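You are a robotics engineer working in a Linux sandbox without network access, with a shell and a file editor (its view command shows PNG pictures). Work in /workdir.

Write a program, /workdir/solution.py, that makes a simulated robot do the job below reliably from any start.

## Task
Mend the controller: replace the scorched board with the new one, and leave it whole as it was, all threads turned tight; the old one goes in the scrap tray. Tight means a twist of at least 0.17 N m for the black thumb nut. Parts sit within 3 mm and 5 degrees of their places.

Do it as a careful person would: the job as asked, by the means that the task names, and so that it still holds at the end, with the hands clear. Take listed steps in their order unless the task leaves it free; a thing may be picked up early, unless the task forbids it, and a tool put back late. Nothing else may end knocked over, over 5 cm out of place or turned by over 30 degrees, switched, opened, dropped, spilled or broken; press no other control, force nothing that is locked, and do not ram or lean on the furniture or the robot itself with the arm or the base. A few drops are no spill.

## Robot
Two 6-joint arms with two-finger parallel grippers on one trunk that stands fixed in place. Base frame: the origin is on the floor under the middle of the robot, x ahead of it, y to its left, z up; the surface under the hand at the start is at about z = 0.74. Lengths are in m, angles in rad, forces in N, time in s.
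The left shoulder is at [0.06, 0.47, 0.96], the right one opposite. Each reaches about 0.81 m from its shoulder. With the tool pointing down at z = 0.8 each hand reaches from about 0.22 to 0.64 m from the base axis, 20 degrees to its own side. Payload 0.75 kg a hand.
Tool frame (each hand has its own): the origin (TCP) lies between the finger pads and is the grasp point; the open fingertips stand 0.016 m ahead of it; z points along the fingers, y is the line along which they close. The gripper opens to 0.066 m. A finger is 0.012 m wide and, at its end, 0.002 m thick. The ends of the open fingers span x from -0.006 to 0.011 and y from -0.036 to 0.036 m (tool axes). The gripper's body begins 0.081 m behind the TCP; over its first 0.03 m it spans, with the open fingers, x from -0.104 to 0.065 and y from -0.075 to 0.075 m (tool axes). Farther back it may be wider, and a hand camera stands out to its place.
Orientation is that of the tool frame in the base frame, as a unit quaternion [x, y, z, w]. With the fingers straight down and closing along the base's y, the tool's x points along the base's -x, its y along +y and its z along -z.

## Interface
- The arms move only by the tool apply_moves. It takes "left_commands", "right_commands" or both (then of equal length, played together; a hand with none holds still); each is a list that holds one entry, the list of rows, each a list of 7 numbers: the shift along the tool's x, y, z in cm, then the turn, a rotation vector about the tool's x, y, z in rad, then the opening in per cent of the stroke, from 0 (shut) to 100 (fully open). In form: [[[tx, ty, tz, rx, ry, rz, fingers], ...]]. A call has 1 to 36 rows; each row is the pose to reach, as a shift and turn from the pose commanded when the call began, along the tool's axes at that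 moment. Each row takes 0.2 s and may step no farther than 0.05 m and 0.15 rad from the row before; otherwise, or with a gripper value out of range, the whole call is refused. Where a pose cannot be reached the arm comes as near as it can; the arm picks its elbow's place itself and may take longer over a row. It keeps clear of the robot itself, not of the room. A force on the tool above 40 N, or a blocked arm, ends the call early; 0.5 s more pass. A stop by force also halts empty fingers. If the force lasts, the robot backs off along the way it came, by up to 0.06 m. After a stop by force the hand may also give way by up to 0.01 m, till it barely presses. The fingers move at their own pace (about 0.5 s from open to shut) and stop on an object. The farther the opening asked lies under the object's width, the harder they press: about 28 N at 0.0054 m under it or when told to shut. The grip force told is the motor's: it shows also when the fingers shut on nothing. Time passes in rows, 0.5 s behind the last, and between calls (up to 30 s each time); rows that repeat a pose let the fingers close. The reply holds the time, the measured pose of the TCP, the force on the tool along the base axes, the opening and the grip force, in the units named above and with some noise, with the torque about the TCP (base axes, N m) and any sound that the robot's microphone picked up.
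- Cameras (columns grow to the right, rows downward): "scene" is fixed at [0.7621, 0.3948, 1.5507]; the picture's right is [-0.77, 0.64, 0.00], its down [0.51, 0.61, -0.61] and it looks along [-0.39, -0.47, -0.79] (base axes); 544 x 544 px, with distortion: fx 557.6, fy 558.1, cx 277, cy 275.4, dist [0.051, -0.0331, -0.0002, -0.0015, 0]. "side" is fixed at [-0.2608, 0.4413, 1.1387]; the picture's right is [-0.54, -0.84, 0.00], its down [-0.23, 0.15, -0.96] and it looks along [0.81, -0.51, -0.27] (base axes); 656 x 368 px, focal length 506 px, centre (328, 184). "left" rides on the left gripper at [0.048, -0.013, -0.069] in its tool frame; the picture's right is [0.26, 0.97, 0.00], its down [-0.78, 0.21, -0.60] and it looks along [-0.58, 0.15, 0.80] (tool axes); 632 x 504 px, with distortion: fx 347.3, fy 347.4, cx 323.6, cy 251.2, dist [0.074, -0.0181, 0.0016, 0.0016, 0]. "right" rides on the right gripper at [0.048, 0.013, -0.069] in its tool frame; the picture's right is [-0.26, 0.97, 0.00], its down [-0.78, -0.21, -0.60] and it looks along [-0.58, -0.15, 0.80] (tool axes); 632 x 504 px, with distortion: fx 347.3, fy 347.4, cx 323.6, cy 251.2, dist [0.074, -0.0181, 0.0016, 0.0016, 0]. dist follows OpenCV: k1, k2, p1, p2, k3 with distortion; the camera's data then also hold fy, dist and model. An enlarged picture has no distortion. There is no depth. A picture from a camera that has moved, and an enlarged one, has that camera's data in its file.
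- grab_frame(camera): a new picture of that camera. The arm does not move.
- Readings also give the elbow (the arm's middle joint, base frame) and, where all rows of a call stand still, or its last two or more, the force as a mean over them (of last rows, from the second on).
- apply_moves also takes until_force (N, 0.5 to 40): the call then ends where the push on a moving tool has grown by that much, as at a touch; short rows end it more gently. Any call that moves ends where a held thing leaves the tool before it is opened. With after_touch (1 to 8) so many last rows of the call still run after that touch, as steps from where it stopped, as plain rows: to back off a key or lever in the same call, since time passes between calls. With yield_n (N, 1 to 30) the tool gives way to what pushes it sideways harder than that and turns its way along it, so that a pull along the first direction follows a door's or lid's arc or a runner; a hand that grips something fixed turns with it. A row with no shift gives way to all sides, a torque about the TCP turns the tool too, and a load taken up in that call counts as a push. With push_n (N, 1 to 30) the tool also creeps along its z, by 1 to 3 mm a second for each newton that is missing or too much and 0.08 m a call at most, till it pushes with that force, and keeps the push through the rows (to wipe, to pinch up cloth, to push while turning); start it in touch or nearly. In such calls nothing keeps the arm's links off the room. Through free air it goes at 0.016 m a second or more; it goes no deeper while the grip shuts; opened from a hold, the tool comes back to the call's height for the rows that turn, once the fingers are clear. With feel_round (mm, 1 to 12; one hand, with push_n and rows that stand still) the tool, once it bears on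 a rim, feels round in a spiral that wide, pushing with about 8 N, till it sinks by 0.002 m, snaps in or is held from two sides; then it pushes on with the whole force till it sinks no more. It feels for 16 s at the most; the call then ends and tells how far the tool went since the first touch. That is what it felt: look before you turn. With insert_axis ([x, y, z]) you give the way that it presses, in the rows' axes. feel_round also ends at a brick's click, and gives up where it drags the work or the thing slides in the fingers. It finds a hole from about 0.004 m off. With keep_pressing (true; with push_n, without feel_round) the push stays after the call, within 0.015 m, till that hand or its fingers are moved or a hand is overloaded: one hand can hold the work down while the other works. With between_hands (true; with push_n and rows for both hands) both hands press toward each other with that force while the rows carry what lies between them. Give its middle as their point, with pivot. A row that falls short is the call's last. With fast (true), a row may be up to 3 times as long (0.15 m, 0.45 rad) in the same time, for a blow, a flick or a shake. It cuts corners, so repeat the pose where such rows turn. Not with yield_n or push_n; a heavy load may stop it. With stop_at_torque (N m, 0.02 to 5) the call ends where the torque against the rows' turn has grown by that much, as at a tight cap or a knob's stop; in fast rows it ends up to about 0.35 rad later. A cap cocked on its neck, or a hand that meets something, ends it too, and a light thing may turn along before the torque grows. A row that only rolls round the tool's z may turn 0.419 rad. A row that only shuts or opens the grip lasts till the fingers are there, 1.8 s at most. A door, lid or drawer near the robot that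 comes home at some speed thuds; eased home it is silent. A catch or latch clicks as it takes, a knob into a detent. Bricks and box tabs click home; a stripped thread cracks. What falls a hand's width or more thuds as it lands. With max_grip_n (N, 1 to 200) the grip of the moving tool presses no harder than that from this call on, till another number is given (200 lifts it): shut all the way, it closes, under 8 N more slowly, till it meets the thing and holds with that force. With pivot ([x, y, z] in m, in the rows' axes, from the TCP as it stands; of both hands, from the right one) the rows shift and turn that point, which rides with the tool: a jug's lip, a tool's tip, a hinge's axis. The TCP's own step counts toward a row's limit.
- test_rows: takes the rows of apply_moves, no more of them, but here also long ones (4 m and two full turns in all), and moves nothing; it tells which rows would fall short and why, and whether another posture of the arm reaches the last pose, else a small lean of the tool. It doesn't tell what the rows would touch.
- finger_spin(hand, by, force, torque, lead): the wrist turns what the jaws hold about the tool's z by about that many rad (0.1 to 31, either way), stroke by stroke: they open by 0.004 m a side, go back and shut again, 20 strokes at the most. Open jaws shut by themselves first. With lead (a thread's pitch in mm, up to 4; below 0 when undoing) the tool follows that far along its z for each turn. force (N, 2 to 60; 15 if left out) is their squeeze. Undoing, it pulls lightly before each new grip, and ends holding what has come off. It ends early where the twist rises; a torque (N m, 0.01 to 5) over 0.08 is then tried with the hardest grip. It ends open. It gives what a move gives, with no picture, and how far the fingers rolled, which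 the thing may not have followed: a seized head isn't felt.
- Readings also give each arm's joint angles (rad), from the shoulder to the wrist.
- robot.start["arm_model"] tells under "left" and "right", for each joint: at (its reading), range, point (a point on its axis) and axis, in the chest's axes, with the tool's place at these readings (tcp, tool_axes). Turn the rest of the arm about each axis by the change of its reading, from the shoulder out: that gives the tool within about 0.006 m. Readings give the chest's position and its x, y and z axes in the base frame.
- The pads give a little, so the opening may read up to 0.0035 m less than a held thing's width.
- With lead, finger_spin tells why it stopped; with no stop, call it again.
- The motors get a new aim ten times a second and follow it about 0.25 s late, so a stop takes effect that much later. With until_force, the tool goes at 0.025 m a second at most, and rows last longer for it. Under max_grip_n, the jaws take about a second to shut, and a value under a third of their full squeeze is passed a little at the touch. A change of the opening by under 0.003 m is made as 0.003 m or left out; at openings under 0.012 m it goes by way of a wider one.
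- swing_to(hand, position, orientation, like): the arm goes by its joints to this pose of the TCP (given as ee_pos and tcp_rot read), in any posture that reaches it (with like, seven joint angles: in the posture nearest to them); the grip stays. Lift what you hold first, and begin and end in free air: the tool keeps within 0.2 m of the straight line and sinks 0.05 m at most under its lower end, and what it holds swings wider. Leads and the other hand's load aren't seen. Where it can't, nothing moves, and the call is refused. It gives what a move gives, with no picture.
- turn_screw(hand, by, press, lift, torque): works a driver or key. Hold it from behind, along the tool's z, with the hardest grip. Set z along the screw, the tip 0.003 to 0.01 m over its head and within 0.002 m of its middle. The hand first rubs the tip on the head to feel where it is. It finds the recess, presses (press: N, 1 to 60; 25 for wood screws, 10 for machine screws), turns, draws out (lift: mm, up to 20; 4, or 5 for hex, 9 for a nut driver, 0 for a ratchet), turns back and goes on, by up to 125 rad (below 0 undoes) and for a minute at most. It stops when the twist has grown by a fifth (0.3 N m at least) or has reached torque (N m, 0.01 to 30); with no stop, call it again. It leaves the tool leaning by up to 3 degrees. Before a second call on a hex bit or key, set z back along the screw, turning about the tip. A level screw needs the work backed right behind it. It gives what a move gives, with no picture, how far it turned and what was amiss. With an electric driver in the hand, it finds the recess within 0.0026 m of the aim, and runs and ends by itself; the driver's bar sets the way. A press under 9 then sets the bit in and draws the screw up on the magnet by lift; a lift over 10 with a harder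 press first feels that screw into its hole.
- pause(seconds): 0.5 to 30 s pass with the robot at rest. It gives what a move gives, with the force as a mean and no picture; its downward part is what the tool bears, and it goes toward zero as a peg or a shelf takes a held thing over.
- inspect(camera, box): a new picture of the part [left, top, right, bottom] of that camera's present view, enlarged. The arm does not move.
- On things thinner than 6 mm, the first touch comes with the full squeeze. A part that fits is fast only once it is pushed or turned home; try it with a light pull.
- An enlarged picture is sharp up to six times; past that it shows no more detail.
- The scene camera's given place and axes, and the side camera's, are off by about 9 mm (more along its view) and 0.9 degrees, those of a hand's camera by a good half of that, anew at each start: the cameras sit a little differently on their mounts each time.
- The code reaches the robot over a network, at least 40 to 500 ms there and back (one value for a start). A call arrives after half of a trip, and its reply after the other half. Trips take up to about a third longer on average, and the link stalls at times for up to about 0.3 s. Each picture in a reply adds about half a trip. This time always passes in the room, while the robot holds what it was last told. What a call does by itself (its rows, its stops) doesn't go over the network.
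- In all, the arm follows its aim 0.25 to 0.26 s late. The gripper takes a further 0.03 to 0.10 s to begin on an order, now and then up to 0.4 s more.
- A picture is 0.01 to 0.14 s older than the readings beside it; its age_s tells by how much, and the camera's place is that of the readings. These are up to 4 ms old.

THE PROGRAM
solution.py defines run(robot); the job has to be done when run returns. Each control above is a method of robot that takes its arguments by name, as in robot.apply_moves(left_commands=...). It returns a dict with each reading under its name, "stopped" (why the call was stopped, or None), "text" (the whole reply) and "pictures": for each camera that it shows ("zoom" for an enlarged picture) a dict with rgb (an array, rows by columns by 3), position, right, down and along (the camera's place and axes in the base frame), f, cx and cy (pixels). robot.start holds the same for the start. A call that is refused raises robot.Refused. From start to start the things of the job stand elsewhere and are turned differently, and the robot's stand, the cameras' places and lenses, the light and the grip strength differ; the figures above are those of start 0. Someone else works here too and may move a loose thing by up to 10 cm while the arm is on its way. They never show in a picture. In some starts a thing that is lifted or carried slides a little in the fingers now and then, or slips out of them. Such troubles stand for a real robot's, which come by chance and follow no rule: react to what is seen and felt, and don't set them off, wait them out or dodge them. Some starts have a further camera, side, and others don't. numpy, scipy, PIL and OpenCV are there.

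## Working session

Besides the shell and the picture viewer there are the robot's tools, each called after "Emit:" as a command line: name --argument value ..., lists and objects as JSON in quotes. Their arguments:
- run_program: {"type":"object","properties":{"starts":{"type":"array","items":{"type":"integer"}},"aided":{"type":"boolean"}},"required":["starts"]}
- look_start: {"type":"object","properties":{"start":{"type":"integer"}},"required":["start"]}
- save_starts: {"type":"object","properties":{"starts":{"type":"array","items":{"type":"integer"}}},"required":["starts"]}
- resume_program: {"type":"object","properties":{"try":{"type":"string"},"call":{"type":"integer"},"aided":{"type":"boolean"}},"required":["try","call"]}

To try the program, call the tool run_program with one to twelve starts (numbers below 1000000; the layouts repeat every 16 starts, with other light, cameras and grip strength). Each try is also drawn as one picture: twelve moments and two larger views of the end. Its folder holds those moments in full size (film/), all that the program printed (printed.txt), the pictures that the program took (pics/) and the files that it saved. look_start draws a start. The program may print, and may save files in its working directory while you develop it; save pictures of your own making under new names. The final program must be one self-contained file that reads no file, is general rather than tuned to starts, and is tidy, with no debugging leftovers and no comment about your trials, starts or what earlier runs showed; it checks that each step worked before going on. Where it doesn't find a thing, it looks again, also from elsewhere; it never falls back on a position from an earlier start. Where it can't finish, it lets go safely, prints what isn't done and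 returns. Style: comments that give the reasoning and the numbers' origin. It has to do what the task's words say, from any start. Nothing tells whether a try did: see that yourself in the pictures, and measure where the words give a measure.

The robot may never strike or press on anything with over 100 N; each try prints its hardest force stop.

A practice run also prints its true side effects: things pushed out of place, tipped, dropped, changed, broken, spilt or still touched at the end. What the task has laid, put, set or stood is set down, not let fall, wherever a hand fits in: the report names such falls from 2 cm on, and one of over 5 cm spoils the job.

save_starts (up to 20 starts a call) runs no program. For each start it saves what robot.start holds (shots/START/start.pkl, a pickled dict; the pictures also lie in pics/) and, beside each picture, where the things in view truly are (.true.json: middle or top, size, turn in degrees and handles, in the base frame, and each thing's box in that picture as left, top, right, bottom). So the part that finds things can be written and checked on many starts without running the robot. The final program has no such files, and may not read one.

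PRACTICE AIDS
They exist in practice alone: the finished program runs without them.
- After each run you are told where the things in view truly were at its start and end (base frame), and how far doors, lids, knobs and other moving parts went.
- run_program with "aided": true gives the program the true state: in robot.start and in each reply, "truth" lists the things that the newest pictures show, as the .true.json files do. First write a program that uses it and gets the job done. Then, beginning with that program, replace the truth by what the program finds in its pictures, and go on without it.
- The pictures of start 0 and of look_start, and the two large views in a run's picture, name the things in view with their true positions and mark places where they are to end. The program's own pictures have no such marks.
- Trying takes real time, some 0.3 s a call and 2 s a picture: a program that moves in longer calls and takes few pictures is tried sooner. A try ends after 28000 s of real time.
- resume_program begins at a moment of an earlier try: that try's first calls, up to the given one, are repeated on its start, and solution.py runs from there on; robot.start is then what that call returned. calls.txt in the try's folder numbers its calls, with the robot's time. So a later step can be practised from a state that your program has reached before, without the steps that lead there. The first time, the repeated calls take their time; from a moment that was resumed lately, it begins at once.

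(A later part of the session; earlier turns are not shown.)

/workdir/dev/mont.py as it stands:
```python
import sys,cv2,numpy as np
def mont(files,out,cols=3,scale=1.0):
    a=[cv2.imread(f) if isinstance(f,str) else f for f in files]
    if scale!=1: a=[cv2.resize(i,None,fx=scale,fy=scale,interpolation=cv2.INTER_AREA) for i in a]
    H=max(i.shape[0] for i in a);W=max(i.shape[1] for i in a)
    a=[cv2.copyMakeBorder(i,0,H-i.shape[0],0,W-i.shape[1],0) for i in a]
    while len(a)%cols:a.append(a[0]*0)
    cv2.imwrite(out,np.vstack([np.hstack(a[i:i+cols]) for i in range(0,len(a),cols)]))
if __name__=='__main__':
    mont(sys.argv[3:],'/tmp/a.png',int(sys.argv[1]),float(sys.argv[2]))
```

```bash
cd /workdir; cat dev/sum2; cat dev/off.py; ls runs | tail -12; ls runs/044_start2 | grep -v '^s[0-9]'; sed -n 150,330p runs/044_start2/log.txt | grep -v -E "stage|grasp " | cut -c1-170
```

```text
#!/bin/bash
cd /workdir; for d in $(ls -d runs/*/ | tail -${1:-4}); do echo "## $d $(grep -E '^=== ' $d/log.txt | tail -1)"; grep -nE "Trying|located|take |parking 2 F|Upset|Trouble|Error|STOP.*(force|left the|block)|Not done" $d/log.txt | grep -v "forced drop" | sed -E 's/ 740.0 \| 0.0 0.0//; s/\] \[.*//' | cut -c1-${2:-110} | tr '\n' ';'; echo; done
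import sys,pickle,json,glob,os,builtins
sys.path.insert(0,'/workdir/dev')
from mont import mont
_dv=open('/workdir/dev/dv.py').read()
for f in sorted(glob.glob('/workdir/src/[a-h]_*.py')): exec(compile(open(f).read(),f,'exec'))
exec(_dv[_dv.index('def load'):_dv.index("exec(open('/workdir/dev/dbg.py')")])
np.set_printoptions(precision=3, suppress=True, linewidth=200)
def tw(p):
    t=to_twist(p) if np.shape(p)==(4,4) else np.array(p)
    return '[%.1f %.1f %.1f | %.1f %.1f %.1f]'%tuple(t*[1e3,1e3,1e3,1/DEG,1/DEG,1/DEG])
def shot(*a): pass
def thaw(run,n):
    class U(pickle.Unpickler):
        def persistent_load(s,i): return None if i=='robot' else globals()[i]
    return U(open('/workdir/runs/%s/ck%d.pkl'%(run,n),'rb')).load()[0]
def photo_of(job,f,width):
    p=load(f);hand=job.left if 'left' in os.path.basename(f) else job.right
    p.hand=hand;p.angles=hand.chain.solve(p.told@inv(hand.mount),hand.angles);p.angles[5]=wrap(p.angles[5])
    p.fingers=Shape().join(finger_shape(width),hand.eye).solids
    return p
def raw_of(shotfile):
    """the raw picture that a debug shot was drawn on"""
    d=os.path.dirname(shotfile);s=cv2.resize(cv2.imread(shotfile),(60,48),interpolation=cv2.INTER_AREA).astype(float)
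    if d not in _raws: _raws[d]={f:cv2.resize(load(f).rgb[:,:,::-1],(60,48),interpolation=cv2.INTER_AREA).astype(float) for f in sorted(glob.glob(d+'/pics/*_right.png')+glob.glob(d+'/pics/*_left.png'))}
    return min(_raws[d],key=lambda f:np.abs(_raws[d][f]-s).mean())
_raws={}
039_start89
039_start90
040_start79
041_start80
042_start80
043_start80
044_start0
044_start1
044_start2
044_start3
044_start4
044_start5
calls.txt
ck0.pkl
ck1.pkl
ck2.pkl
ck3.pkl
ck4.pkl
ck5.pkl
film
film.png
log.txt
pics
printed.txt
seen.txt
solution.py
  see r hood 0.91/302 [0.1 0.3 0.3 | 0.0 0.0 -0.0] chi 0
  see r hood 0.95/307 [-0.1 0.4 0.1 | -0.0 0.1 -0.0] chi 1
  take right hood 90 0 [458.3 -351.7 740.0 | 0.0 0.0 -29.5] [-0.0 34.2 48.4 | 117.6 117.6 -18.6]
  clasp r 0.0396 30.3
  parking 2 [415.0 -350.0 740.0 | 0.0 0.0 0.0] cpu 63
  touch 0.002 [-1.0 -0.7 -2.1 | -0.0 -0.1 0.1] [-3.7 -2.8 -1.3]
  touch 0.006 [-1.5 -1.6 -5.7 | -0.0 0.1 -0.2] [-1.9  0.4  4.8]
  lies hood {0: None, 90: '0.94/275', 180: '0.56/167'}
  see r hood 0.95/277 [-0.0 0.0 -0.3 | -0.9 0.4 -0.0] chi 1
  lies hood {0: None, 90: '0.98/256', 180: '0.56/167'}
  see r hood 0.98/256 [-0.0 -0.0 1.2 | -0.8 0.4 0.0] chi 1
  located hood 90 [418.1 -350.0 740.0 | 0.0 0.0 -0.1]
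  see r hood 0.85/211 [-0.7 0.8 0.1 | 0.2 -0.3 0.2] chi 1
  see r hood 0.86/210 [-0.1 0.5 -0.1 | 0.1 -0.3 0.1] chi 1
  see r hood 0.85/181 [0.1 0.2 -0.1 | 0.1 -0.1 0.1] chi 0
  take right hood 90 0.0 [417.2 -350.1 740.0 | 0.0 0.0 0.1] [-0.0 42.2 44.5 | 107.3 -107.3 33.8]
  clasp r 0.0396 29.9
  parking 2 [370.0 -335.0 740.0 | 0.0 0.0 0.0] cpu 71
Trying again, since the hood isn't seen in the fingers.
  parking 2 [370.0 -335.0 740.0 | 0.0 0.0 0.0] cpu 72
Trying again, since the hood isn't seen in the fingers.
  parking 2 [370.0 -335.0 740.0 | 0.0 0.0 0.0] cpu 73
Trying again, since the hood isn't seen in the fingers.
  parking 2 [370.0 -335.0 740.0 | 0.0 0.0 0.0] cpu 74
  touch 0.002 [-2.5 -1.5 -7.7 | -0.7 -0.1 0.8] [-5.5 -0.6 11. ]
  lies hood {0: '0.80/254', 90: '0.53/210', 180: None}
  see r hood 0.79/250 [-0.0 -0.0 -0.9 | -0.6 0.1 -0.0] chi 1
  lies hood {0: '0.85/234', 90: '0.59/122', 180: None}
  see r hood 0.84/231 [0.0 -0.0 -0.2 | -0.6 0.1 0.0] chi 0
  located hood 0 [372.7 -398.3 740.0 | 0.0 0.0 -2.3]
  see r hood 0.83/170 [0.6 -0.7 -1.4 | -0.2 0.0 0.3] chi 1
  see r hood 0.90/193 [0.2 0.4 -0.5 | -0.0 -0.1 0.1] chi 1
  see r hood 0.95/176 [-0.0 0.2 -0.2 | 0.1 -0.0 0.0] chi 1
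  take right hood 0 0.0 [372.2 -398.2 740.0 | 0.0 0.0 -2.2] [0.0 3.0 79.0 | 127.3 -127.3 -0.0]
  clasp r 0.0396 29.8
  parking 1 [370.0 -335.0 740.0 | 0.0 0.0 -30.0] cpu 82
  touch 0.002 [-0.9 0.1 -2.1 | 0.0 0.2 -0.2] [-1.6 -0.7  0.7]
  touch 0.006 [-1.3 -0.0 -5.7 | -0.0 0.3 -0.1] [-2.8  0.1  8.3]
  see r hood 0.88/173 [0.4 -0.6 0.5 | -0.1 0.0 -0.2] chi 0
=== end 5 call 307 t 699.5
=== extra hood 307 699.5 cpu 82
  see r hood 0.86/176 [0.2 -0.3 0.1 | -0.2 0.1 -0.1] chi 0
  see r hood 0.86/184 [-0.6 -0.1 -0.2 | -0.0 0.2 0.1] chi 1
  see r hood 0.94/173 [-0.2 0.2 0.1 | -0.0 0.1 0.2] chi 1
  see r hood 0.95/175 [-0.3 0.3 0.0 | 0.1 0.1 0.1] chi 1
  take right hood 0 0.0 [371.8 -335.5 740.0 | 0.0 0.0 -30.0] [0.0 3.0 79.0 | 127.3 -127.3 -0.0]
  clasp r 0.0396 29.9
  parking 1 [370.0 -320.0 740.0 | 0.0 0.0 0.0] cpu 83
  touch 0.002 [-0.1 0.5 -2.0 | -0.1 0.2 0.1] [-1.7 -0.6 -1.2]
  touch 0.006 [-1.1 -0.5 -5.7 | -0.3 0.4 -0.0] [-3.2 -1.6  6.3]
  see r hood 0.87/172 [0.3 -1.6 0.3 | -0.1 -0.1 -0.1] chi 1
=== extra left nut 330 736.5 cpu 84
  see r left nut 0.84/43 [-1.2 -1.8 -0.6 | 0.0 0.0 -0.1] chi 0
  see r left nut 0.88/44 [-0.2 -0.0 -1.1 | 0.2 -0.5 0.0] chi 0
  see r left nut 0.89/45 [-0.2 -0.1 -0.4 | 0.4 -0.5 -0.0] chi 0
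  see r left nut 0.91/47 [-0.0 -0.1 -0.3 | 0.7 -0.4 -0.0] chi 0
  see r left nut 0.87/44 [-0.0 0.1 -0.2 | 0.7 -0.6 -0.0] chi 0
  see r left nut 0.90/46 [-0.0 0.1 -0.1 | 0.6 -0.6 0.1] chi 0
  take right left nut 0 0.016 [402.8 -216.1 740.0 | 0.0 0.0 0.3] [-1.5 -2.6 20.5 | 155.9 90.0 0.0]
  clasp r 0.0208 14.7
  parking 2 [520.0 -365.0 740.0 | 0.0 0.0 -90.0] cpu 86
  touch 0.002 [-0.9 -0.9 -0.9 | -0.1 0.2 -0.1] [-2.  -0.4  0.2]
  touch 0.006 [-1.2 -1.4 -4.7 | -0.2 0.4 -0.1] [-4.2  0.4  5.4]
  see r left nut 0.96/55 [0.5 1.5 -0.1 | 0.4 0.0 0.0] chi 0
  lies left nut {0: '0.89/47', 52: '0.65/37', 90: None, 180: '0.71/44'}
  see r left nut 0.89/47 [0.0 0.2 -5.4 | 0.2 -0.2 0.0] chi 0
  lies left nut {0: '0.92/54', 52: '0.59/33', 90: '0.54/43', 180: '0.65/48'}
  see r left nut 0.92/54 [0.0 -0.0 -0.8 | -1.0 -0.2 -0.0] chi 0
  located left nut 0 [523.6 -363.6 740.0 | 0.0 0.0 -89.9]
  see r left nut 0.76/40 [0.7 -0.9 0.5 | 0.2 -0.3 0.4] chi 0
  see r left nut 0.89/49 [-0.3 -0.0 -0.4 | -0.2 0.0 -0.0] chi 0
  see r left nut 0.92/53 [-0.3 0.1 0.1 | -0.4 0.5 0.0] chi 0
  take right left nut 0 0.0 [523.0 -363.6 740.0 | 0.0 0.0 -89.8] [0.0 0.0 19.0 | 89.8 -156.0 -0.0]
  clasp r 0.0208 14.1
  parking 1 [520.0 -380.0 740.0 | 0.0 0.0 0.0] cpu 92
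  touch 0.002 [-0.3 -0.4 -1.7 | 0.0 0.2 -0.2] [ 0.1 -0.2  0.9]
  touch 0.006 [-2.5 -0.6 -5.4 | -0.2 0.4 0.1] [-1.8  0.4  3.6]
  see r left nut 0.84/44 [0.1 -0.9 0.1 | -0.0 -0.3 0.0] chi 0
=== extra right nut 397 874.0 cpu 93
  MISS r right nut 0.00/0
Trying again, since the right nut isn't where it was.
  lies right nut {0: None, 52: None, 90: None, 180: None}
  lies right nut {0: None, 52: None, 90: None, 180: None}
  lies right nut {0: '0.72/53', 52: '0.76/52', 90: '0.73/58', 180: '0.58/44'}
  see r right nut 0.69/54 [-0.1 -0.1 9.2 | 0.0 -0.0 0.3] chi 0
  lies right nut {0: None, 52: None, 90: None, 180: None}
  lies right nut {0: None, 52: None, 90: None, 180: None}
  STOP 427 stopped in row 7 (right hand): the force on the tool passed its limit at 44 N (the readings are from after the stop); the commanded pose is now the me
Trying again, since the right hand was stopped in row 7 (right hand): the force on the tool passed its limit at 44 N (the readings are from after the stop); the commanded
  lies right nut {0: '0.56/38', 52: '0.68/46', 90: '0.65/39', 180: '0.60/47'}
  see r right nut 0.70/49 [0.5 -0.1 -18.1 | -0.3 0.2 -0.1] chi 2
  lies right nut {0: None, 52: None, 90: None, 180: None}
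  lies right nut {0: None, 52: None, 90: None, 180: None}
  lies right nut {0: None, 52: None, 90: None, 180: None}
  STOP 467 stopped in row 6 (right hand): the force on the tool passed its limit at 49 N (the readings are from after the stop); the commanded pose is now the me
Trying again, since the right hand was stopped in row 6 (right hand): the force on the tool passed its limit at 49 N (the readings are from after the stop); the commanded
  lies right nut {0: None, 52: None, 90: None, 180: None}
  lies right nut {0: None, 52: None, 90: None, 180: None}
  lies right nut {0: '0.60/44', 52: None, 90: '0.51/39', 180: '0.60/47'}
  see l right nut 0.60/47 [0.0 -0.1 -44.7 | 0.4 0.1 -0.0] chi 17
  lies right nut {0: None, 52: None, 90: None, 180: None}
  lies right nut {0: None, 52: None, 90: None, 180: None}
  lies right nut {0: None, 52: None, 90: None, 180: None}
  lies right nut {0: None, 52: None, 90: None, 180: None}
  lies right nut {0: '0.53/29', 52: '0.69/40', 90: '0.75/44', 180: '0.51/43'}
  see l right nut 0.75/44 [0.1 0.6 -19.5 | -0.3 0.0 -0.1] chi 1
  lies right nut {0: None, 52: None, 90: None, 180: None}
  lies right nut {0: None, 52: None, 90: None, 180: None}
  lies right nut {0: None, 52: None, 90: None, 180: None}
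  lies right nut {0: None, 52: None, 90: None, 180: None}
  lies right nut {0: None, 52: None, 90: None, 180: None}
  lies right nut {0: None, 52: None, 90: None, 180: None}
  lies right nut {0: None, 52: '0.62/28', 90: '0.52/29', 180: None}
  see l right nut 0.62/28 [-0.2 -0.4 8.9 | -0.1 1.6 -0.4] chi 0
  lies right nut {0: None, 52: None, 90: None, 180: None}
  lies right nut {0: None, 52: None, 90: None, 180: None}
  lies right nut {0: '0.59/37', 52: '0.66/40', 90: '0.72/49', 180: '0.65/50'}
  see l right nut 0.75/51 [0.4 -1.4 2.3 | -2.0 0.0 -0.1] chi 0
  lies right nut {0: None, 52: None, 90: None, 180: None}
  lies right nut {0: None, 52: None, 90: None, 180: None}
  lies right nut {0: None, 52: None, 90: None, 180: None}
  lies right nut {0: None, 52: None, 90: None, 180: None}
  lies right nut {0: None, 52: '0.56/37', 90: None, 180: None}
  see l right nut 0.53/35 [-0.9 0.3 -20.2 | -0.2 0.4 -0.1] chi 2
  lies right nut {0: None, 52: None, 90: None, 180: None}
  lies right nut {0: None, 52: None, 90: None, 180: None}
  lies right nut {0: None, 52: None, 90: None, 180: None}
Traceback (most recent call last):
  File "solution.py", line 2321, in run
    if 'extra' in globals(): extra(job)
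                             ~~~~~^^^^^
  File "solution.py", line 2342, in extra
    print('=== extra',part.name,CALLS[0],job.robot.t,'cpu %.0f'%time.process_time());_attempt(job,step)
                                                                                     ~~~~~~~~^^^^^^^^^^
  File "solution.py", line 2239, in attempt
    self.recover()
    ~~~~~~~~~~~~^^
  File "solution.py", line 2233, in recover
    self.locate(thing)
    ~~~~~~~~~~~^^^^^^^
  File "solution.py", line 2190, in locate
    raise Trouble(f"the {thing.name} isn't found")
<run_path>.Trouble: the right nut isn't found
```

```bash
cd /workdir; grep -n "right nut" runs/044_start2/log.txt | sed -n 1,40p | cut -c1-150; sed -n 95,150p runs/044_start2/log.txt | cut -c1-150| grep -v stage; ls runs/044_start2/s*_c39[6-9]* runs/044_start2/s*_c4[0-7]*; cat runs/044_start2/printed.txt | tail -20
```

```text
70:=== step 3 undo the right nut call 108 t 244.3 cpu 30
99:  grasp right nut 0.93/49 [-1.5 -0.2 1.8 | -0.0 1.0 -0.0] w 0.0211
102:FORCED right nut 32 0
104:DROP right nut [474.1 -259.2 826.6 | 31.7 -8.4 -28.9]
107:  lies right nut {0: '0.64/27', 52: '0.91/55', 90: '0.54/34', 180: '0.61/33'}
108:  see r right nut 0.91/55 [0.1 0.2 -6.3 | 2.4 0.3 -0.1] chi 0
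109:  lies right nut {0: None, 52: '0.88/49', 90: None, 180: None}
110:  see r right nut 0.94/55 [-0.3 0.3 -3.0 | 8.3 1.0 -0.3] chi 4
111:  located right nut 52 [423.1 -217.8 740.0 | 0.0 0.0 166.8]
265:=== extra right nut 397 874.0 cpu 93
266:  MISS r right nut 0.00/0
267:Trying again, since the right nut isn't where it was.
268:  lies right nut {0: None, 52: None, 90: None, 180: None}
269:  lies right nut {0: None, 52: None, 90: None, 180: None}
270:  lies right nut {0: '0.72/53', 52: '0.76/52', 90: '0.73/58', 180: '0.58/44'}
271:  see r right nut 0.69/54 [-0.1 -0.1 9.2 | 0.0 -0.0 0.3] chi 0
272:  lies right nut {0: None, 52: None, 90: None, 180: None}
273:  lies right nut {0: None, 52: None, 90: None, 180: None}
276:  lies right nut {0: '0.56/38', 52: '0.68/46', 90: '0.65/39', 180: '0.60/47'}
277:  see r right nut 0.70/49 [0.5 -0.1 -18.1 | -0.3 0.2 -0.1] chi 2
278:  lies right nut {0: None, 52: None, 90: None, 180: None}
279:  lies right nut {0: None, 52: None, 90: None, 180: None}
280:  lies right nut {0: None, 52: None, 90: None, 180: None}
283:  lies right nut {0: None, 52: None, 90: None, 180: None}
284:  lies right nut {0: None, 52: None, 90: None, 180: None}
285:  lies right nut {0: '0.60/44', 52: None, 90: '0.51/39', 180: '0.60/47'}
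286:  see l right nut 0.60/47 [0.0 -0.1 -44.7 | 0.4 0.1 -0.0] chi 17
287:  lies right nut {0: None, 52: None, 90: None, 180: None}
288:  lies right nut {0: None, 52: None, 90: None, 180: None}
289:  lies right nut {0: None, 52: None, 90: None, 180: None}
290:  lies right nut {0: None, 52: None, 90: None, 180: None}
291:  lies right nut {0: '0.53/29', 52: '0.69/40', 90: '0.75/44', 180: '0.51/43'}
292:  see l right nut 0.75/44 [0.1 0.6 -19.5 | -0.3 0.0 -0.1] chi 1
293:  lies right nut {0: None, 52: None, 90: None, 180: None}
294:  lies right nut {0: None, 52: None, 90: None, 180: None}
295:  lies right nut {0: None, 52: None, 90: None, 180: None}
296:  lies right nut {0: None, 52: None, 90: None, 180: None}
297:  lies right nut {0: None, 52: None, 90: None, 180: None}
298:  lies right nut {0: None, 52: None, 90: None, 180: None}
299:  lies right nut {0: None, 52: '0.62/28', 90: '0.52/29', 180: None}
  clasp r 0.0211 14.2
  wind -5.57 M -0.03 w 0.0211 F 14 [ 2.2  1.2 -0.4]
  gauge 0.88/168 0.89/48 [-0.3 -0.4 9.9 | 0.1 -0.0 0.0] hand 11.8 rise 5.8 [0.6 1.9 0.3 | 0.4 0.1 0.5] [ 0.4  0.8 -2.8]
  grasp right nut 0.93/49 [-1.5 -0.2 1.8 | -0.0 1.0 -0.0] w 0.0211
  parking 1 [475.0 -260.0 740.0 | 0.0 0.0 -30.0] cpu 35
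  HEARD 156 ['heard: thud']
FORCED right nut 32 0
Trying again, since forced drop.
DROP right nut [474.1 -259.2 826.6 | 31.7 -8.4 -28.9]
  see r controller 0.83/289 [1.9 0.8 0.5 | -0.1 -0.4 0.4] chi 1
  count 1 0.0003218301571905613
  lies right nut {0: '0.64/27', 52: '0.91/55', 90: '0.54/34', 180: '0.61/33'}
  see r right nut 0.91/55 [0.1 0.2 -6.3 | 2.4 0.3 -0.1] chi 0
  lies right nut {0: None, 52: '0.88/49', 90: None, 180: None}
  see r right nut 0.94/55 [-0.3 0.3 -3.0 | 8.3 1.0 -0.3] chi 4
  located right nut 52 [423.1 -217.8 740.0 | 0.0 0.0 166.8]
=== step 4 lift off the hood call 168 t 393.5 cpu 39
  see r controller 0.74/174 [0.1 -1.0 -0.1 | -0.3 -0.2 -0.0] chi 1
  see r controller 0.73/190 [0.0 -0.4 -0.2 | -0.3 -0.1 -0.1] chi 1
  see r controller 0.81/168 [-0.8 -0.5 0.3 | -0.3 0.2 0.2] chi 2
  clasp r 0.0396 29.5
  grasp hood 0.78/148 [-0.1 -0.1 0.3 | 0.0 -0.0 -0.2] w 0.0396
  parking 1 [370.0 -335.0 740.0 | 0.0 0.0 -30.0] cpu 41
FORCED hood -48 0
Trying again, since forced drop.
DROP hood [372.4 -333.9 826.4 | -46.6 12.4 -28.4]
  lies hood {0: '0.52/216', 90: '0.64/193', 180: '0.81/281'}
  see r hood 0.80/280 [-0.8 -0.3 -0.5 | -0.5 0.7 0.3] chi 1
  lies hood {0: '0.51/247', 90: '0.59/207', 180: '0.81/361'}
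  see r hood 0.81/359 [-0.0 -0.0 0.4 | -0.2 -0.1 0.0] chi 1
  located hood 180 [436.9 -223.0 740.0 | 0.0 0.0 -32.0]
  see r hood 0.96/178 [-0.3 -1.7 -1.6 | -0.2 -0.5 -0.2] chi 2
  see r hood 0.93/121 [-0.2 0.4 -0.1 | 0.8 -0.2 -0.1] chi 2
  see r hood 0.98/116 [0.2 1.0 0.0 | 1.1 -0.1 0.0] chi 1
  take right hood 180 0.0 [436.7 -223.2 740.0 | 0.0 0.0 -32.4] [75.0 -8.2 68.5 | -107.3 -107.3 -33.8]
  clasp r 0.002 29.9
  grasp hood 0.95/83 [-0.7 -0.4 0.0 | -0.8 3.7 -0.3] w 0.002
  parking 2 [460.0 -350.0 740.0 | 0.0 0.0 -30.0] cpu 56
  grasp hood 0.96/81 [-0.5 0.0 0.1 | -0.2 2.7 0.9] w 0.002
  touch 0.002 [-0.1 -0.2 0.4 | -0.0 -0.2 0.3] [-0.3 -0.4 -3.7]
  touch 0.006 [-0.9 -0.5 -1.8 | -0.2 0.1 0.1] [-1.1  0.2  0.1]
  touch 0.01 [-1.9 -1.9 -4.2 | -0.5 0.7 -0.5] [-2.  -2.5  3.8]
  lies hood {0: None, 90: '0.98/214', 180: '0.72/164'}
  see r hood 0.98/213 [-0.0 -0.1 0.2 | -1.2 0.4 0.0] chi 1
  lies hood {0: None, 90: '0.99/320', 180: '0.60/180'}
  see r hood 1.00/321 [-0.0 0.0 1.8 | 0.0 0.4 -0.0] chi 1
  located hood 90 [459.1 -351.3 740.0 | 0.0 0.0 -29.5]
  see r hood 0.86/341 [-1.0 0.7 -1.3 | 0.3 -0.1 -0.1] chi 1
runs/044_start2/s017_c43_controller.jpg
runs/044_start2/s018_c45_controller.jpg
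runs/044_start2/s019_c47_controller.jpg
runs/044_start2/s107_c397_left_nut.jpg
runs/044_start2/s108_c401_MISS.jpg
runs/044_start2/s109_c406_NONE.jpg
runs/044_start2/s110_c408_NONE.jpg
runs/044_start2/s111_c410_right_nut.jpg
runs/044_start2/s112_c418_NONE.jpg
runs/044_start2/s113_c424_NONE.jpg
runs/044_start2/s114_c440_right_nut.jpg
runs/044_start2/s115_c450_NONE.jpg
runs/044_start2/s116_c458_NONE.jpg
runs/044_start2/s117_c464_NONE.jpg
FAILED at step 5
```

View /workdir/runs/044_start2/film.png

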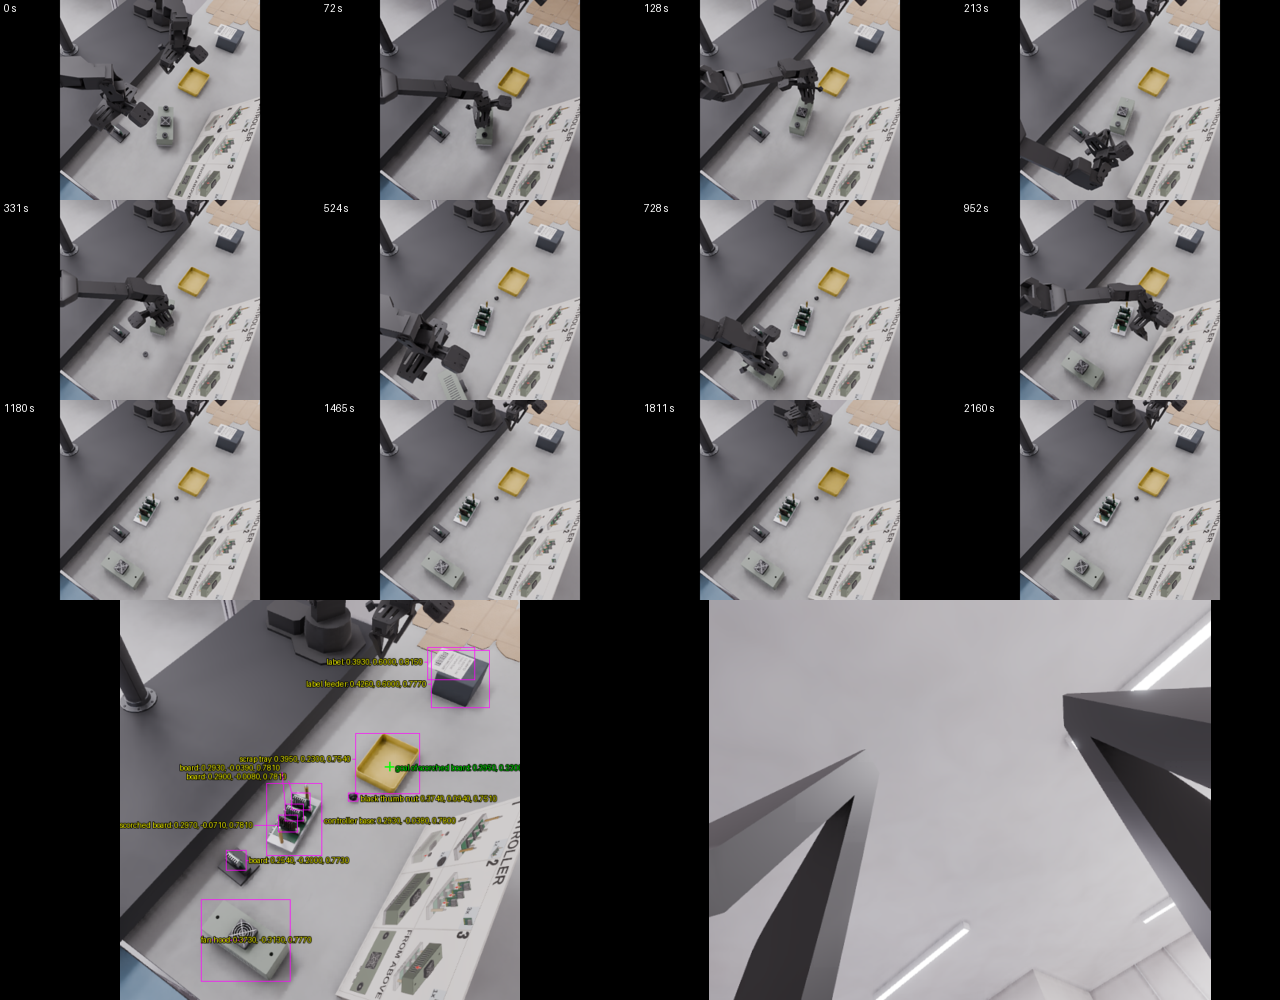

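```bash
cd /workdir; sed -n '408,470p' runs/044_start2/calls.txt | cut -c1-160; python3 dev/mont.py 3 0.55 runs/044_start2/s109* runs/044_start2/s110* runs/044_start2/s111* runs/044_start2/s112* runs/044_start2/s113* runs/044_start2/s114* runs/044_start2/s115* runs/044_start2/s116* runs/044_start2/s117*
```

```text
408 903.5 s grab_frame
409 909.2 s apply_moves
410 909.5 s grab_frame
411 916.1 s apply_moves
412 918.0 s apply_moves
413 920.2 s apply_moves
414 922.3 s apply_moves
415 924.4 s apply_moves
416 926.5 s apply_moves
417 928.5 s apply_moves
418 928.9 s grab_frame
419 931.7 s apply_moves
420 933.7 s apply_moves
421 935.7 s apply_moves
422 937.8 s apply_moves
423 939.8 s apply_moves
424 940.2 s grab_frame
425 943.7 s apply_moves
426 945.8 s apply_moves
427 948.0 s apply_moves
428 949.4 s pause
429 951.8 s apply_moves
430 953.6 s apply_moves
431 955.5 s apply_moves
432 957.3 s apply_moves
433 959.1 s apply_moves
434 960.4 s pause
435 963.3 s apply_moves
436 965.3 s apply_moves
437 967.2 s apply_moves
438 969.0 s apply_moves
439 970.8 s apply_moves
440 971.1 s grab_frame
441 976.9 s apply_moves
442 978.8 s apply_moves
443 982.2 s apply_moves
444 985.7 s apply_moves
445 989.3 s apply_moves
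446 993.1 s apply_moves
447 996.6 s apply_moves
448 1000.2 s apply_moves
449 1003.9 s apply_moves
450 1004.2 s grab_frame
451 1008.3 s apply_moves
452 1011.9 s apply_moves
453 1015.6 s apply_moves
454 1019.2 s apply_moves
455 1022.6 s apply_moves
456 1026.4 s apply_moves
457 1030.0 s apply_moves
458 1030.4 s grab_frame
459 1034.6 s apply_moves
460 1037.5 s apply_moves
461 1040.5 s apply_moves
462 1043.2 s apply_moves
463 1046.1 s apply_moves
464 1046.4 s grab_frame
465 1052.0 s apply_moves
466 1054.0 s apply_moves
467 1056.0 s apply_moves
468 1057.3 s pause
469 1062.1 s apply_moves
470 1069.5 s apply_moves
```

View /tmp/a.png

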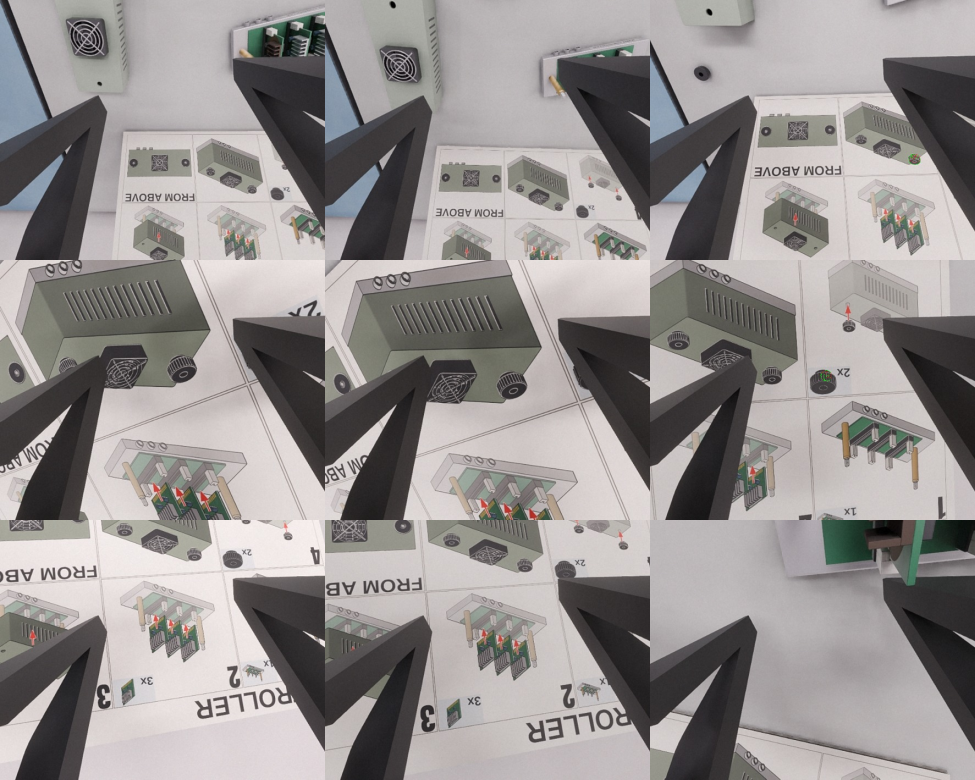

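```bash
cd /workdir; for r in 0 1 5; do echo "## $r"; grep -n -E "DROP hood|lies hood|located hood" runs/044_start$r/log.txt | head -8 | cut -c1-120; done; f0=$(ls runs/044_start0/s*NONE* | head -3); f1=$(ls runs/044_start1/s*NONE* | head -3); f5=$(ls runs/044_start5/s*NONE* | head -3); echo $f0 $f1 $f5; python3 dev/mont.py 3 0.55 $f0 $f1 $f5
```

```text
## 0
138:DROP hood [415.5 -365.7 838.3 | -48.5 0.3 0.1]
139:  lies hood {0: None, 90: None, 180: None}
140:  lies hood {0: None, 90: None, 180: None}
141:  lies hood {0: None, 90: None, 180: None}
142:  lies hood {0: None, 90: None, 180: None}
143:  lies hood {0: None, 90: None, 180: None}
144:  lies hood {0: None, 90: '0.56/224', 180: None}
146:  lies hood {0: None, 90: None, 180: None}
## 1
124:DROP hood [446.8 -288.9 865.9 | 56.2 -15.3 -27.6]
125:  lies hood {0: None, 90: '0.51/217', 180: None}
127:  lies hood {0: None, 90: None, 180: None}
128:  lies hood {0: None, 90: '0.55/199', 180: None}
130:  lies hood {0: None, 90: None, 180: '0.58/168'}
132:  lies hood {0: None, 90: None, 180: None}
133:  lies hood {0: None, 90: None, 180: None}
134:  lies hood {0: None, 90: None, 180: None}
## 5
124:DROP hood [312.8 -39.2 812.1 | 0.0 0.1 -89.4]
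125:  lies hood {0: None, 90: '0.59/165', 180: None}
127:  lies hood {0: None, 90: None, 180: None}
128:  lies hood {0: None, 90: None, 180: None}
129:  lies hood {0: None, 90: None, 180: None}
130:  lies hood {0: None, 90: '0.51/171', 180: None}
132:  lies hood {0: None, 90: None, 180: None}
133:  lies hood {0: None, 90: None, 180: None}
runs/044_start0/s059_c209_NONE.jpg runs/044_start0/s060_c211_NONE.jpg runs/044_start0/s061_c213_NONE.jpg runs/044_start1/s051_c188_NONE.jpg runs/044_start1/s054_c194_NONE.jpg runs/044_start1/s055_c196_NONE.jpg runs/044_start5/s052_c177_NONE.jpg runs/044_start5/s053_c179_NONE.jpg runs/044_start5/s054_c181_NONE.jpg
```

View /tmp/a.png

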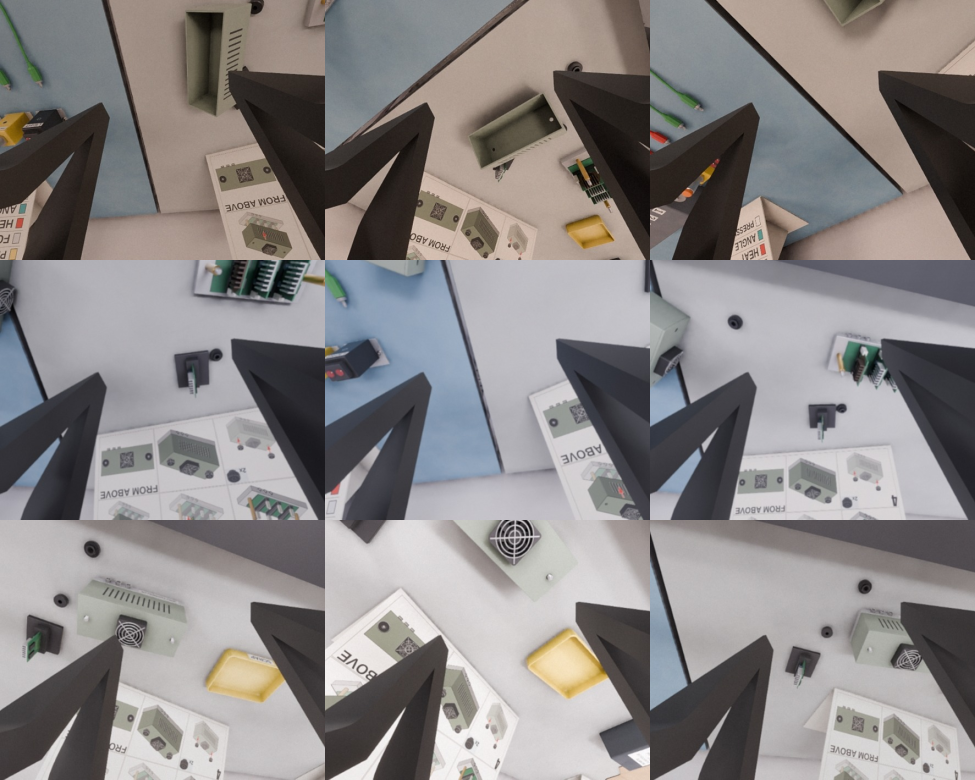

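```bash
cd /workdir; grep -n -E "grasp hood|take right hood|Trying|STOP" runs/044_start2/log.txt | sed -n 8,30p | cut -c1-130;  grep -n -E "grasp hood|take right hood|Trying|STOP" runs/044_start4/log.txt | sed -n 5,30p | cut -c1-130; ls runs/044_start2/*grasp* runs/044_start4/*grasp* | tr '\n' ' '
```

```text
155:  take right hood 90 0 [458.3 -351.7 740.0 | 0.0 0.0 -29.5] [-0.0 34.2 48.4 | 117.6 117.6 -18.6]
157:  grasp hood 0.87/227 [-0.6 -0.1 0.1 | 0.2 -0.1 0.2] w 0.0396
159:  grasp hood 0.84/220 [-0.6 -0.1 0.1 | 0.2 -0.1 0.2] w 0.0396
173:  take right hood 90 0.0 [417.2 -350.1 740.0 | 0.0 0.0 0.1] [-0.0 42.2 44.5 | 107.3 -107.3 33.8]
175:  grasp hood 0.85/175 [-0.2 -0.0 0.6 | 0.1 0.1 -0.1] w 0.0396
177:  grasp hood 0.32/42 [-7.7 0.9 0.9 | -0.2 1.4 -0.2] w 0.0396
178:Trying again, since the hood isn't seen in the fingers.
180:  grasp hood 0.31/44 [-7.6 0.9 0.8 | -0.2 1.4 -0.1] w 0.0396
181:Trying again, since the hood isn't seen in the fingers.
183:  grasp hood 0.29/39 [-7.1 1.0 0.7 | -0.4 0.8 0.2] w 0.0396
184:Trying again, since the hood isn't seen in the fingers.
186:  grasp hood 0.47/47 [-8.3 1.4 1.6 | -0.1 8.5 0.1] w 0.0396
199:  take right hood 0 0.0 [372.2 -398.2 740.0 | 0.0 0.0 -2.2] [0.0 3.0 79.0 | 127.3 -127.3 -0.0]
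201:  grasp hood 0.79/148 [-0.4 -0.1 -0.7 | -0.0 -0.0 0.0] w 0.0396
203:  grasp hood 0.75/142 [-0.4 -0.1 -0.5 | 0.1 -0.3 -0.1] w 0.0396
217:  take right hood 0 0.0 [371.8 -335.5 740.0 | 0.0 0.0 -30.0] [0.0 3.0 79.0 | 127.3 -127.3 -0.0]
219:  grasp hood 0.77/145 [-0.7 -0.1 0.4 | 0.1 -0.3 -0.1] w 0.0396
221:  grasp hood 0.82/156 [-0.7 -0.1 0.2 | 0.0 -0.1 0.1] w 0.0396
267:Trying again, since the right nut isn't where it was.
274:  STOP 427 stopped in row 7 (right hand): the force on the tool passed its limit at 44 N (the readings are from after the stop
275:Trying again, since the right hand was stopped in row 7 (right hand): the force on the tool passed its limit at 44 N (the read
281:  STOP 467 stopped in row 6 (right hand): the force on the tool passed its limit at 49 N (the readings are from after the stop
282:Trying again, since the right hand was stopped in row 6 (right hand): the force on the tool passed its limit at 49 N (the read
143:  take right hood 180 0.0 [260.4 -265.1 740.0 | 0.0 0.0 -89.4] [-75.0 8.2 68.5 | 107.3 -107.3 33.8]
145:  grasp hood 0.91/85 [-0.5 -0.3 -1.0 | -0.9 1.7 -0.3] w 0.002
147:  grasp hood 0.92/79 [1.3 0.6 -4.3 | 0.1 -2.1 0.9] w 0.002
167:  take right hood 90 0 [354.7 -228.3 740.0 | -0.0 -0.0 -90.5] [-0.0 34.2 48.4 | 117.6 117.6 -18.6]
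169:  grasp hood 0.84/242 [-0.1 -0.2 -0.1 | -0.1 -0.1 -0.2] w 0.0394
171:  grasp hood 0.85/244 [-0.1 -0.2 -0.1 | -0.2 -0.0 -0.2] w 0.0394
185:  take right hood 90 0.0 [354.7 -229.9 740.0 | -0.0 -0.0 -120.2] [-0.0 42.2 44.5 | 107.3 -107.3 33.8]
187:  grasp hood 0.82/175 [0.8 -0.1 -0.6 | -0.1 -0.1 0.2] w 0.0394
189:  grasp hood 0.33/36 [-13.0 2.0 1.2 | 0.9 14.3 1.1] w 0.0398
190:Trying again, since the hood isn't seen in the fingers.
192:  grasp hood 0.33/36 [-12.8 2.1 -0.3 | 0.9 12.8 1.1] w 0.0398
193:Trying again, since the hood isn't seen in the fingers.
195:  grasp hood 0.34/36 [-12.7 2.1 -0.7 | 0.8 12.5 1.1] w 0.0398
196:Trying again, since the hood isn't seen in the fingers.
198:  STOP 304 stopped in row 6 (right hand): the held thing left the tool; the commanded pose is now the measured one
199:Trying again, since the right hand was stopped in row 6 (right hand): the held thing left the tool; the commanded pose is now 
216:  take right hood 90 0 [356.2 -286.2 740.0 | 0.0 0.0 -4.1] [-0.0 34.2 48.4 | 117.6 117.6 -18.6]
218:  grasp hood 0.88/249 [0.0 -0.2 0.9 | -0.1 0.0 -0.2] w 0.0394
220:  grasp hood 0.84/237 [1.3 -0.2 2.9 | -0.1 -9.2 0.3] w 0.0394
234:  take right hood 90 0.0 [355.5 -228.9 740.0 | -0.0 -0.0 -119.8] [-0.0 42.2 44.5 | 107.3 -107.3 33.8]
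236:  grasp hood 0.89/172 [-0.6 -0.1 -0.6 | 0.0 -0.3 -0.1] w 0.0394
238:  grasp hood 0.30/31 [-10.5 1.1 -1.2 | 0.1 16.1 1.0] w 0.0401
239:Trying again, since the hood isn't seen in the fingers.
241:  grasp hood 0.32/31 [-9.0 0.3 -3.3 | -0.3 16.4 0.6] w 0.0401
242:Trying again, since the hood isn't seen in the fingers.
244:  grasp hood 0.29/32 [-12.6 1.9 6.8 | 0.5 19.3 0.8] w 0.0401
runs/044_start2/s015_c34_grasp.jpg runs/044_start2/s016_c36_grasp.jpg runs/044_start2/s031_c91_grasp.jpg runs/044_start2/s032_c102_grasp.jpg runs/044_start2/s044_c151_grasp.jpg runs/044_start2/s051_c183_grasp.jpg runs/044_start2/s057_c208_grasp.jpg runs/044_start2/s058_c213_grasp.jpg runs/044_start2/s064_c237_grasp.jpg runs/044_start2/s065_c239_grasp.jpg runs/044_start2/s071_c260_grasp.jpg runs/044_start2/s072_c262_grasp.jpg runs/044_start2/s073_c267_grasp.jpg runs/044_start2/s074_c272_grasp.jpg runs/044_start2/s075_c277_grasp.jpg runs/044_start2/s081_c298_grasp.jpg runs/044_start2/s082_c300_grasp.jpg runs/044_start2/s088_c321_grasp.jpg runs/044_start2/s089_c323_grasp.jpg runs/044_start2/s097_c361_grasp.jpg runs/044_start2/s098_c366_grasp.jpg runs/044_start2/s105_c387_grasp.jpg runs/044_start2/s106_c389_grasp.jpg runs/044_start4/s015_c40_grasp.jpg runs/044_start4/s016_c42_grasp.jpg runs/044_start4/s030_c98_grasp.jpg runs/044_start4/s046_c167_grasp.jpg runs/044_start4/s053_c201_grasp.jpg runs/044_start4/s061_c230_grasp.jpg runs/044_start4/s062_c234_grasp.jpg runs/044_start4/s071_c266_grasp.jpg runs/044_start4/s072_c268_grasp.jpg runs/044_start4/s078_c288_grasp.jpg runs/044_start4/s079_c290_grasp.jpg runs/044_start4/s080_c295_grasp.jpg runs/044_start4/s081_c300_grasp.jpg runs/044_start4/s088_c326_grasp.jpg runs/044_start4/s089_c331_grasp.jpg runs/044_start4/s095_c351_grasp.jpg runs/044_start4/s096_c353_grasp.jpg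 runs/044_start4/s097_c358_grasp.jpg runs/044_start4/s098_c363_grasp.jpg runs/044_start4/s099_c368_grasp.jpg runs/044_start4/s100_c383_grasp.jpg runs/044_start4/s106_c413_grasp.jpg runs/044_start4/s107_c415_grasp.jpg runs/044_start4/s116_c454_grasp.jpg runs/044_start4/s124_c486_grasp.jpg runs/044_start4/s125_c488_grasp.jpg runs/044_start4/s130_c512_grasp.jpg runs/044_start4/s131_c517_grasp.jpg 
```

```bash
cd /workdir; python3 dev/mont.py 3 0.6 runs/044_start2/s071_c260_grasp.jpg runs/044_start2/s072_c262_grasp.jpg runs/044_start2/s075_c277_grasp.jpg runs/044_start4/s078_c288_grasp.jpg runs/044_start4/s079_c290_grasp.jpg runs/044_start4/s096_c353_grasp.jpg
```

```text
(no output)
```

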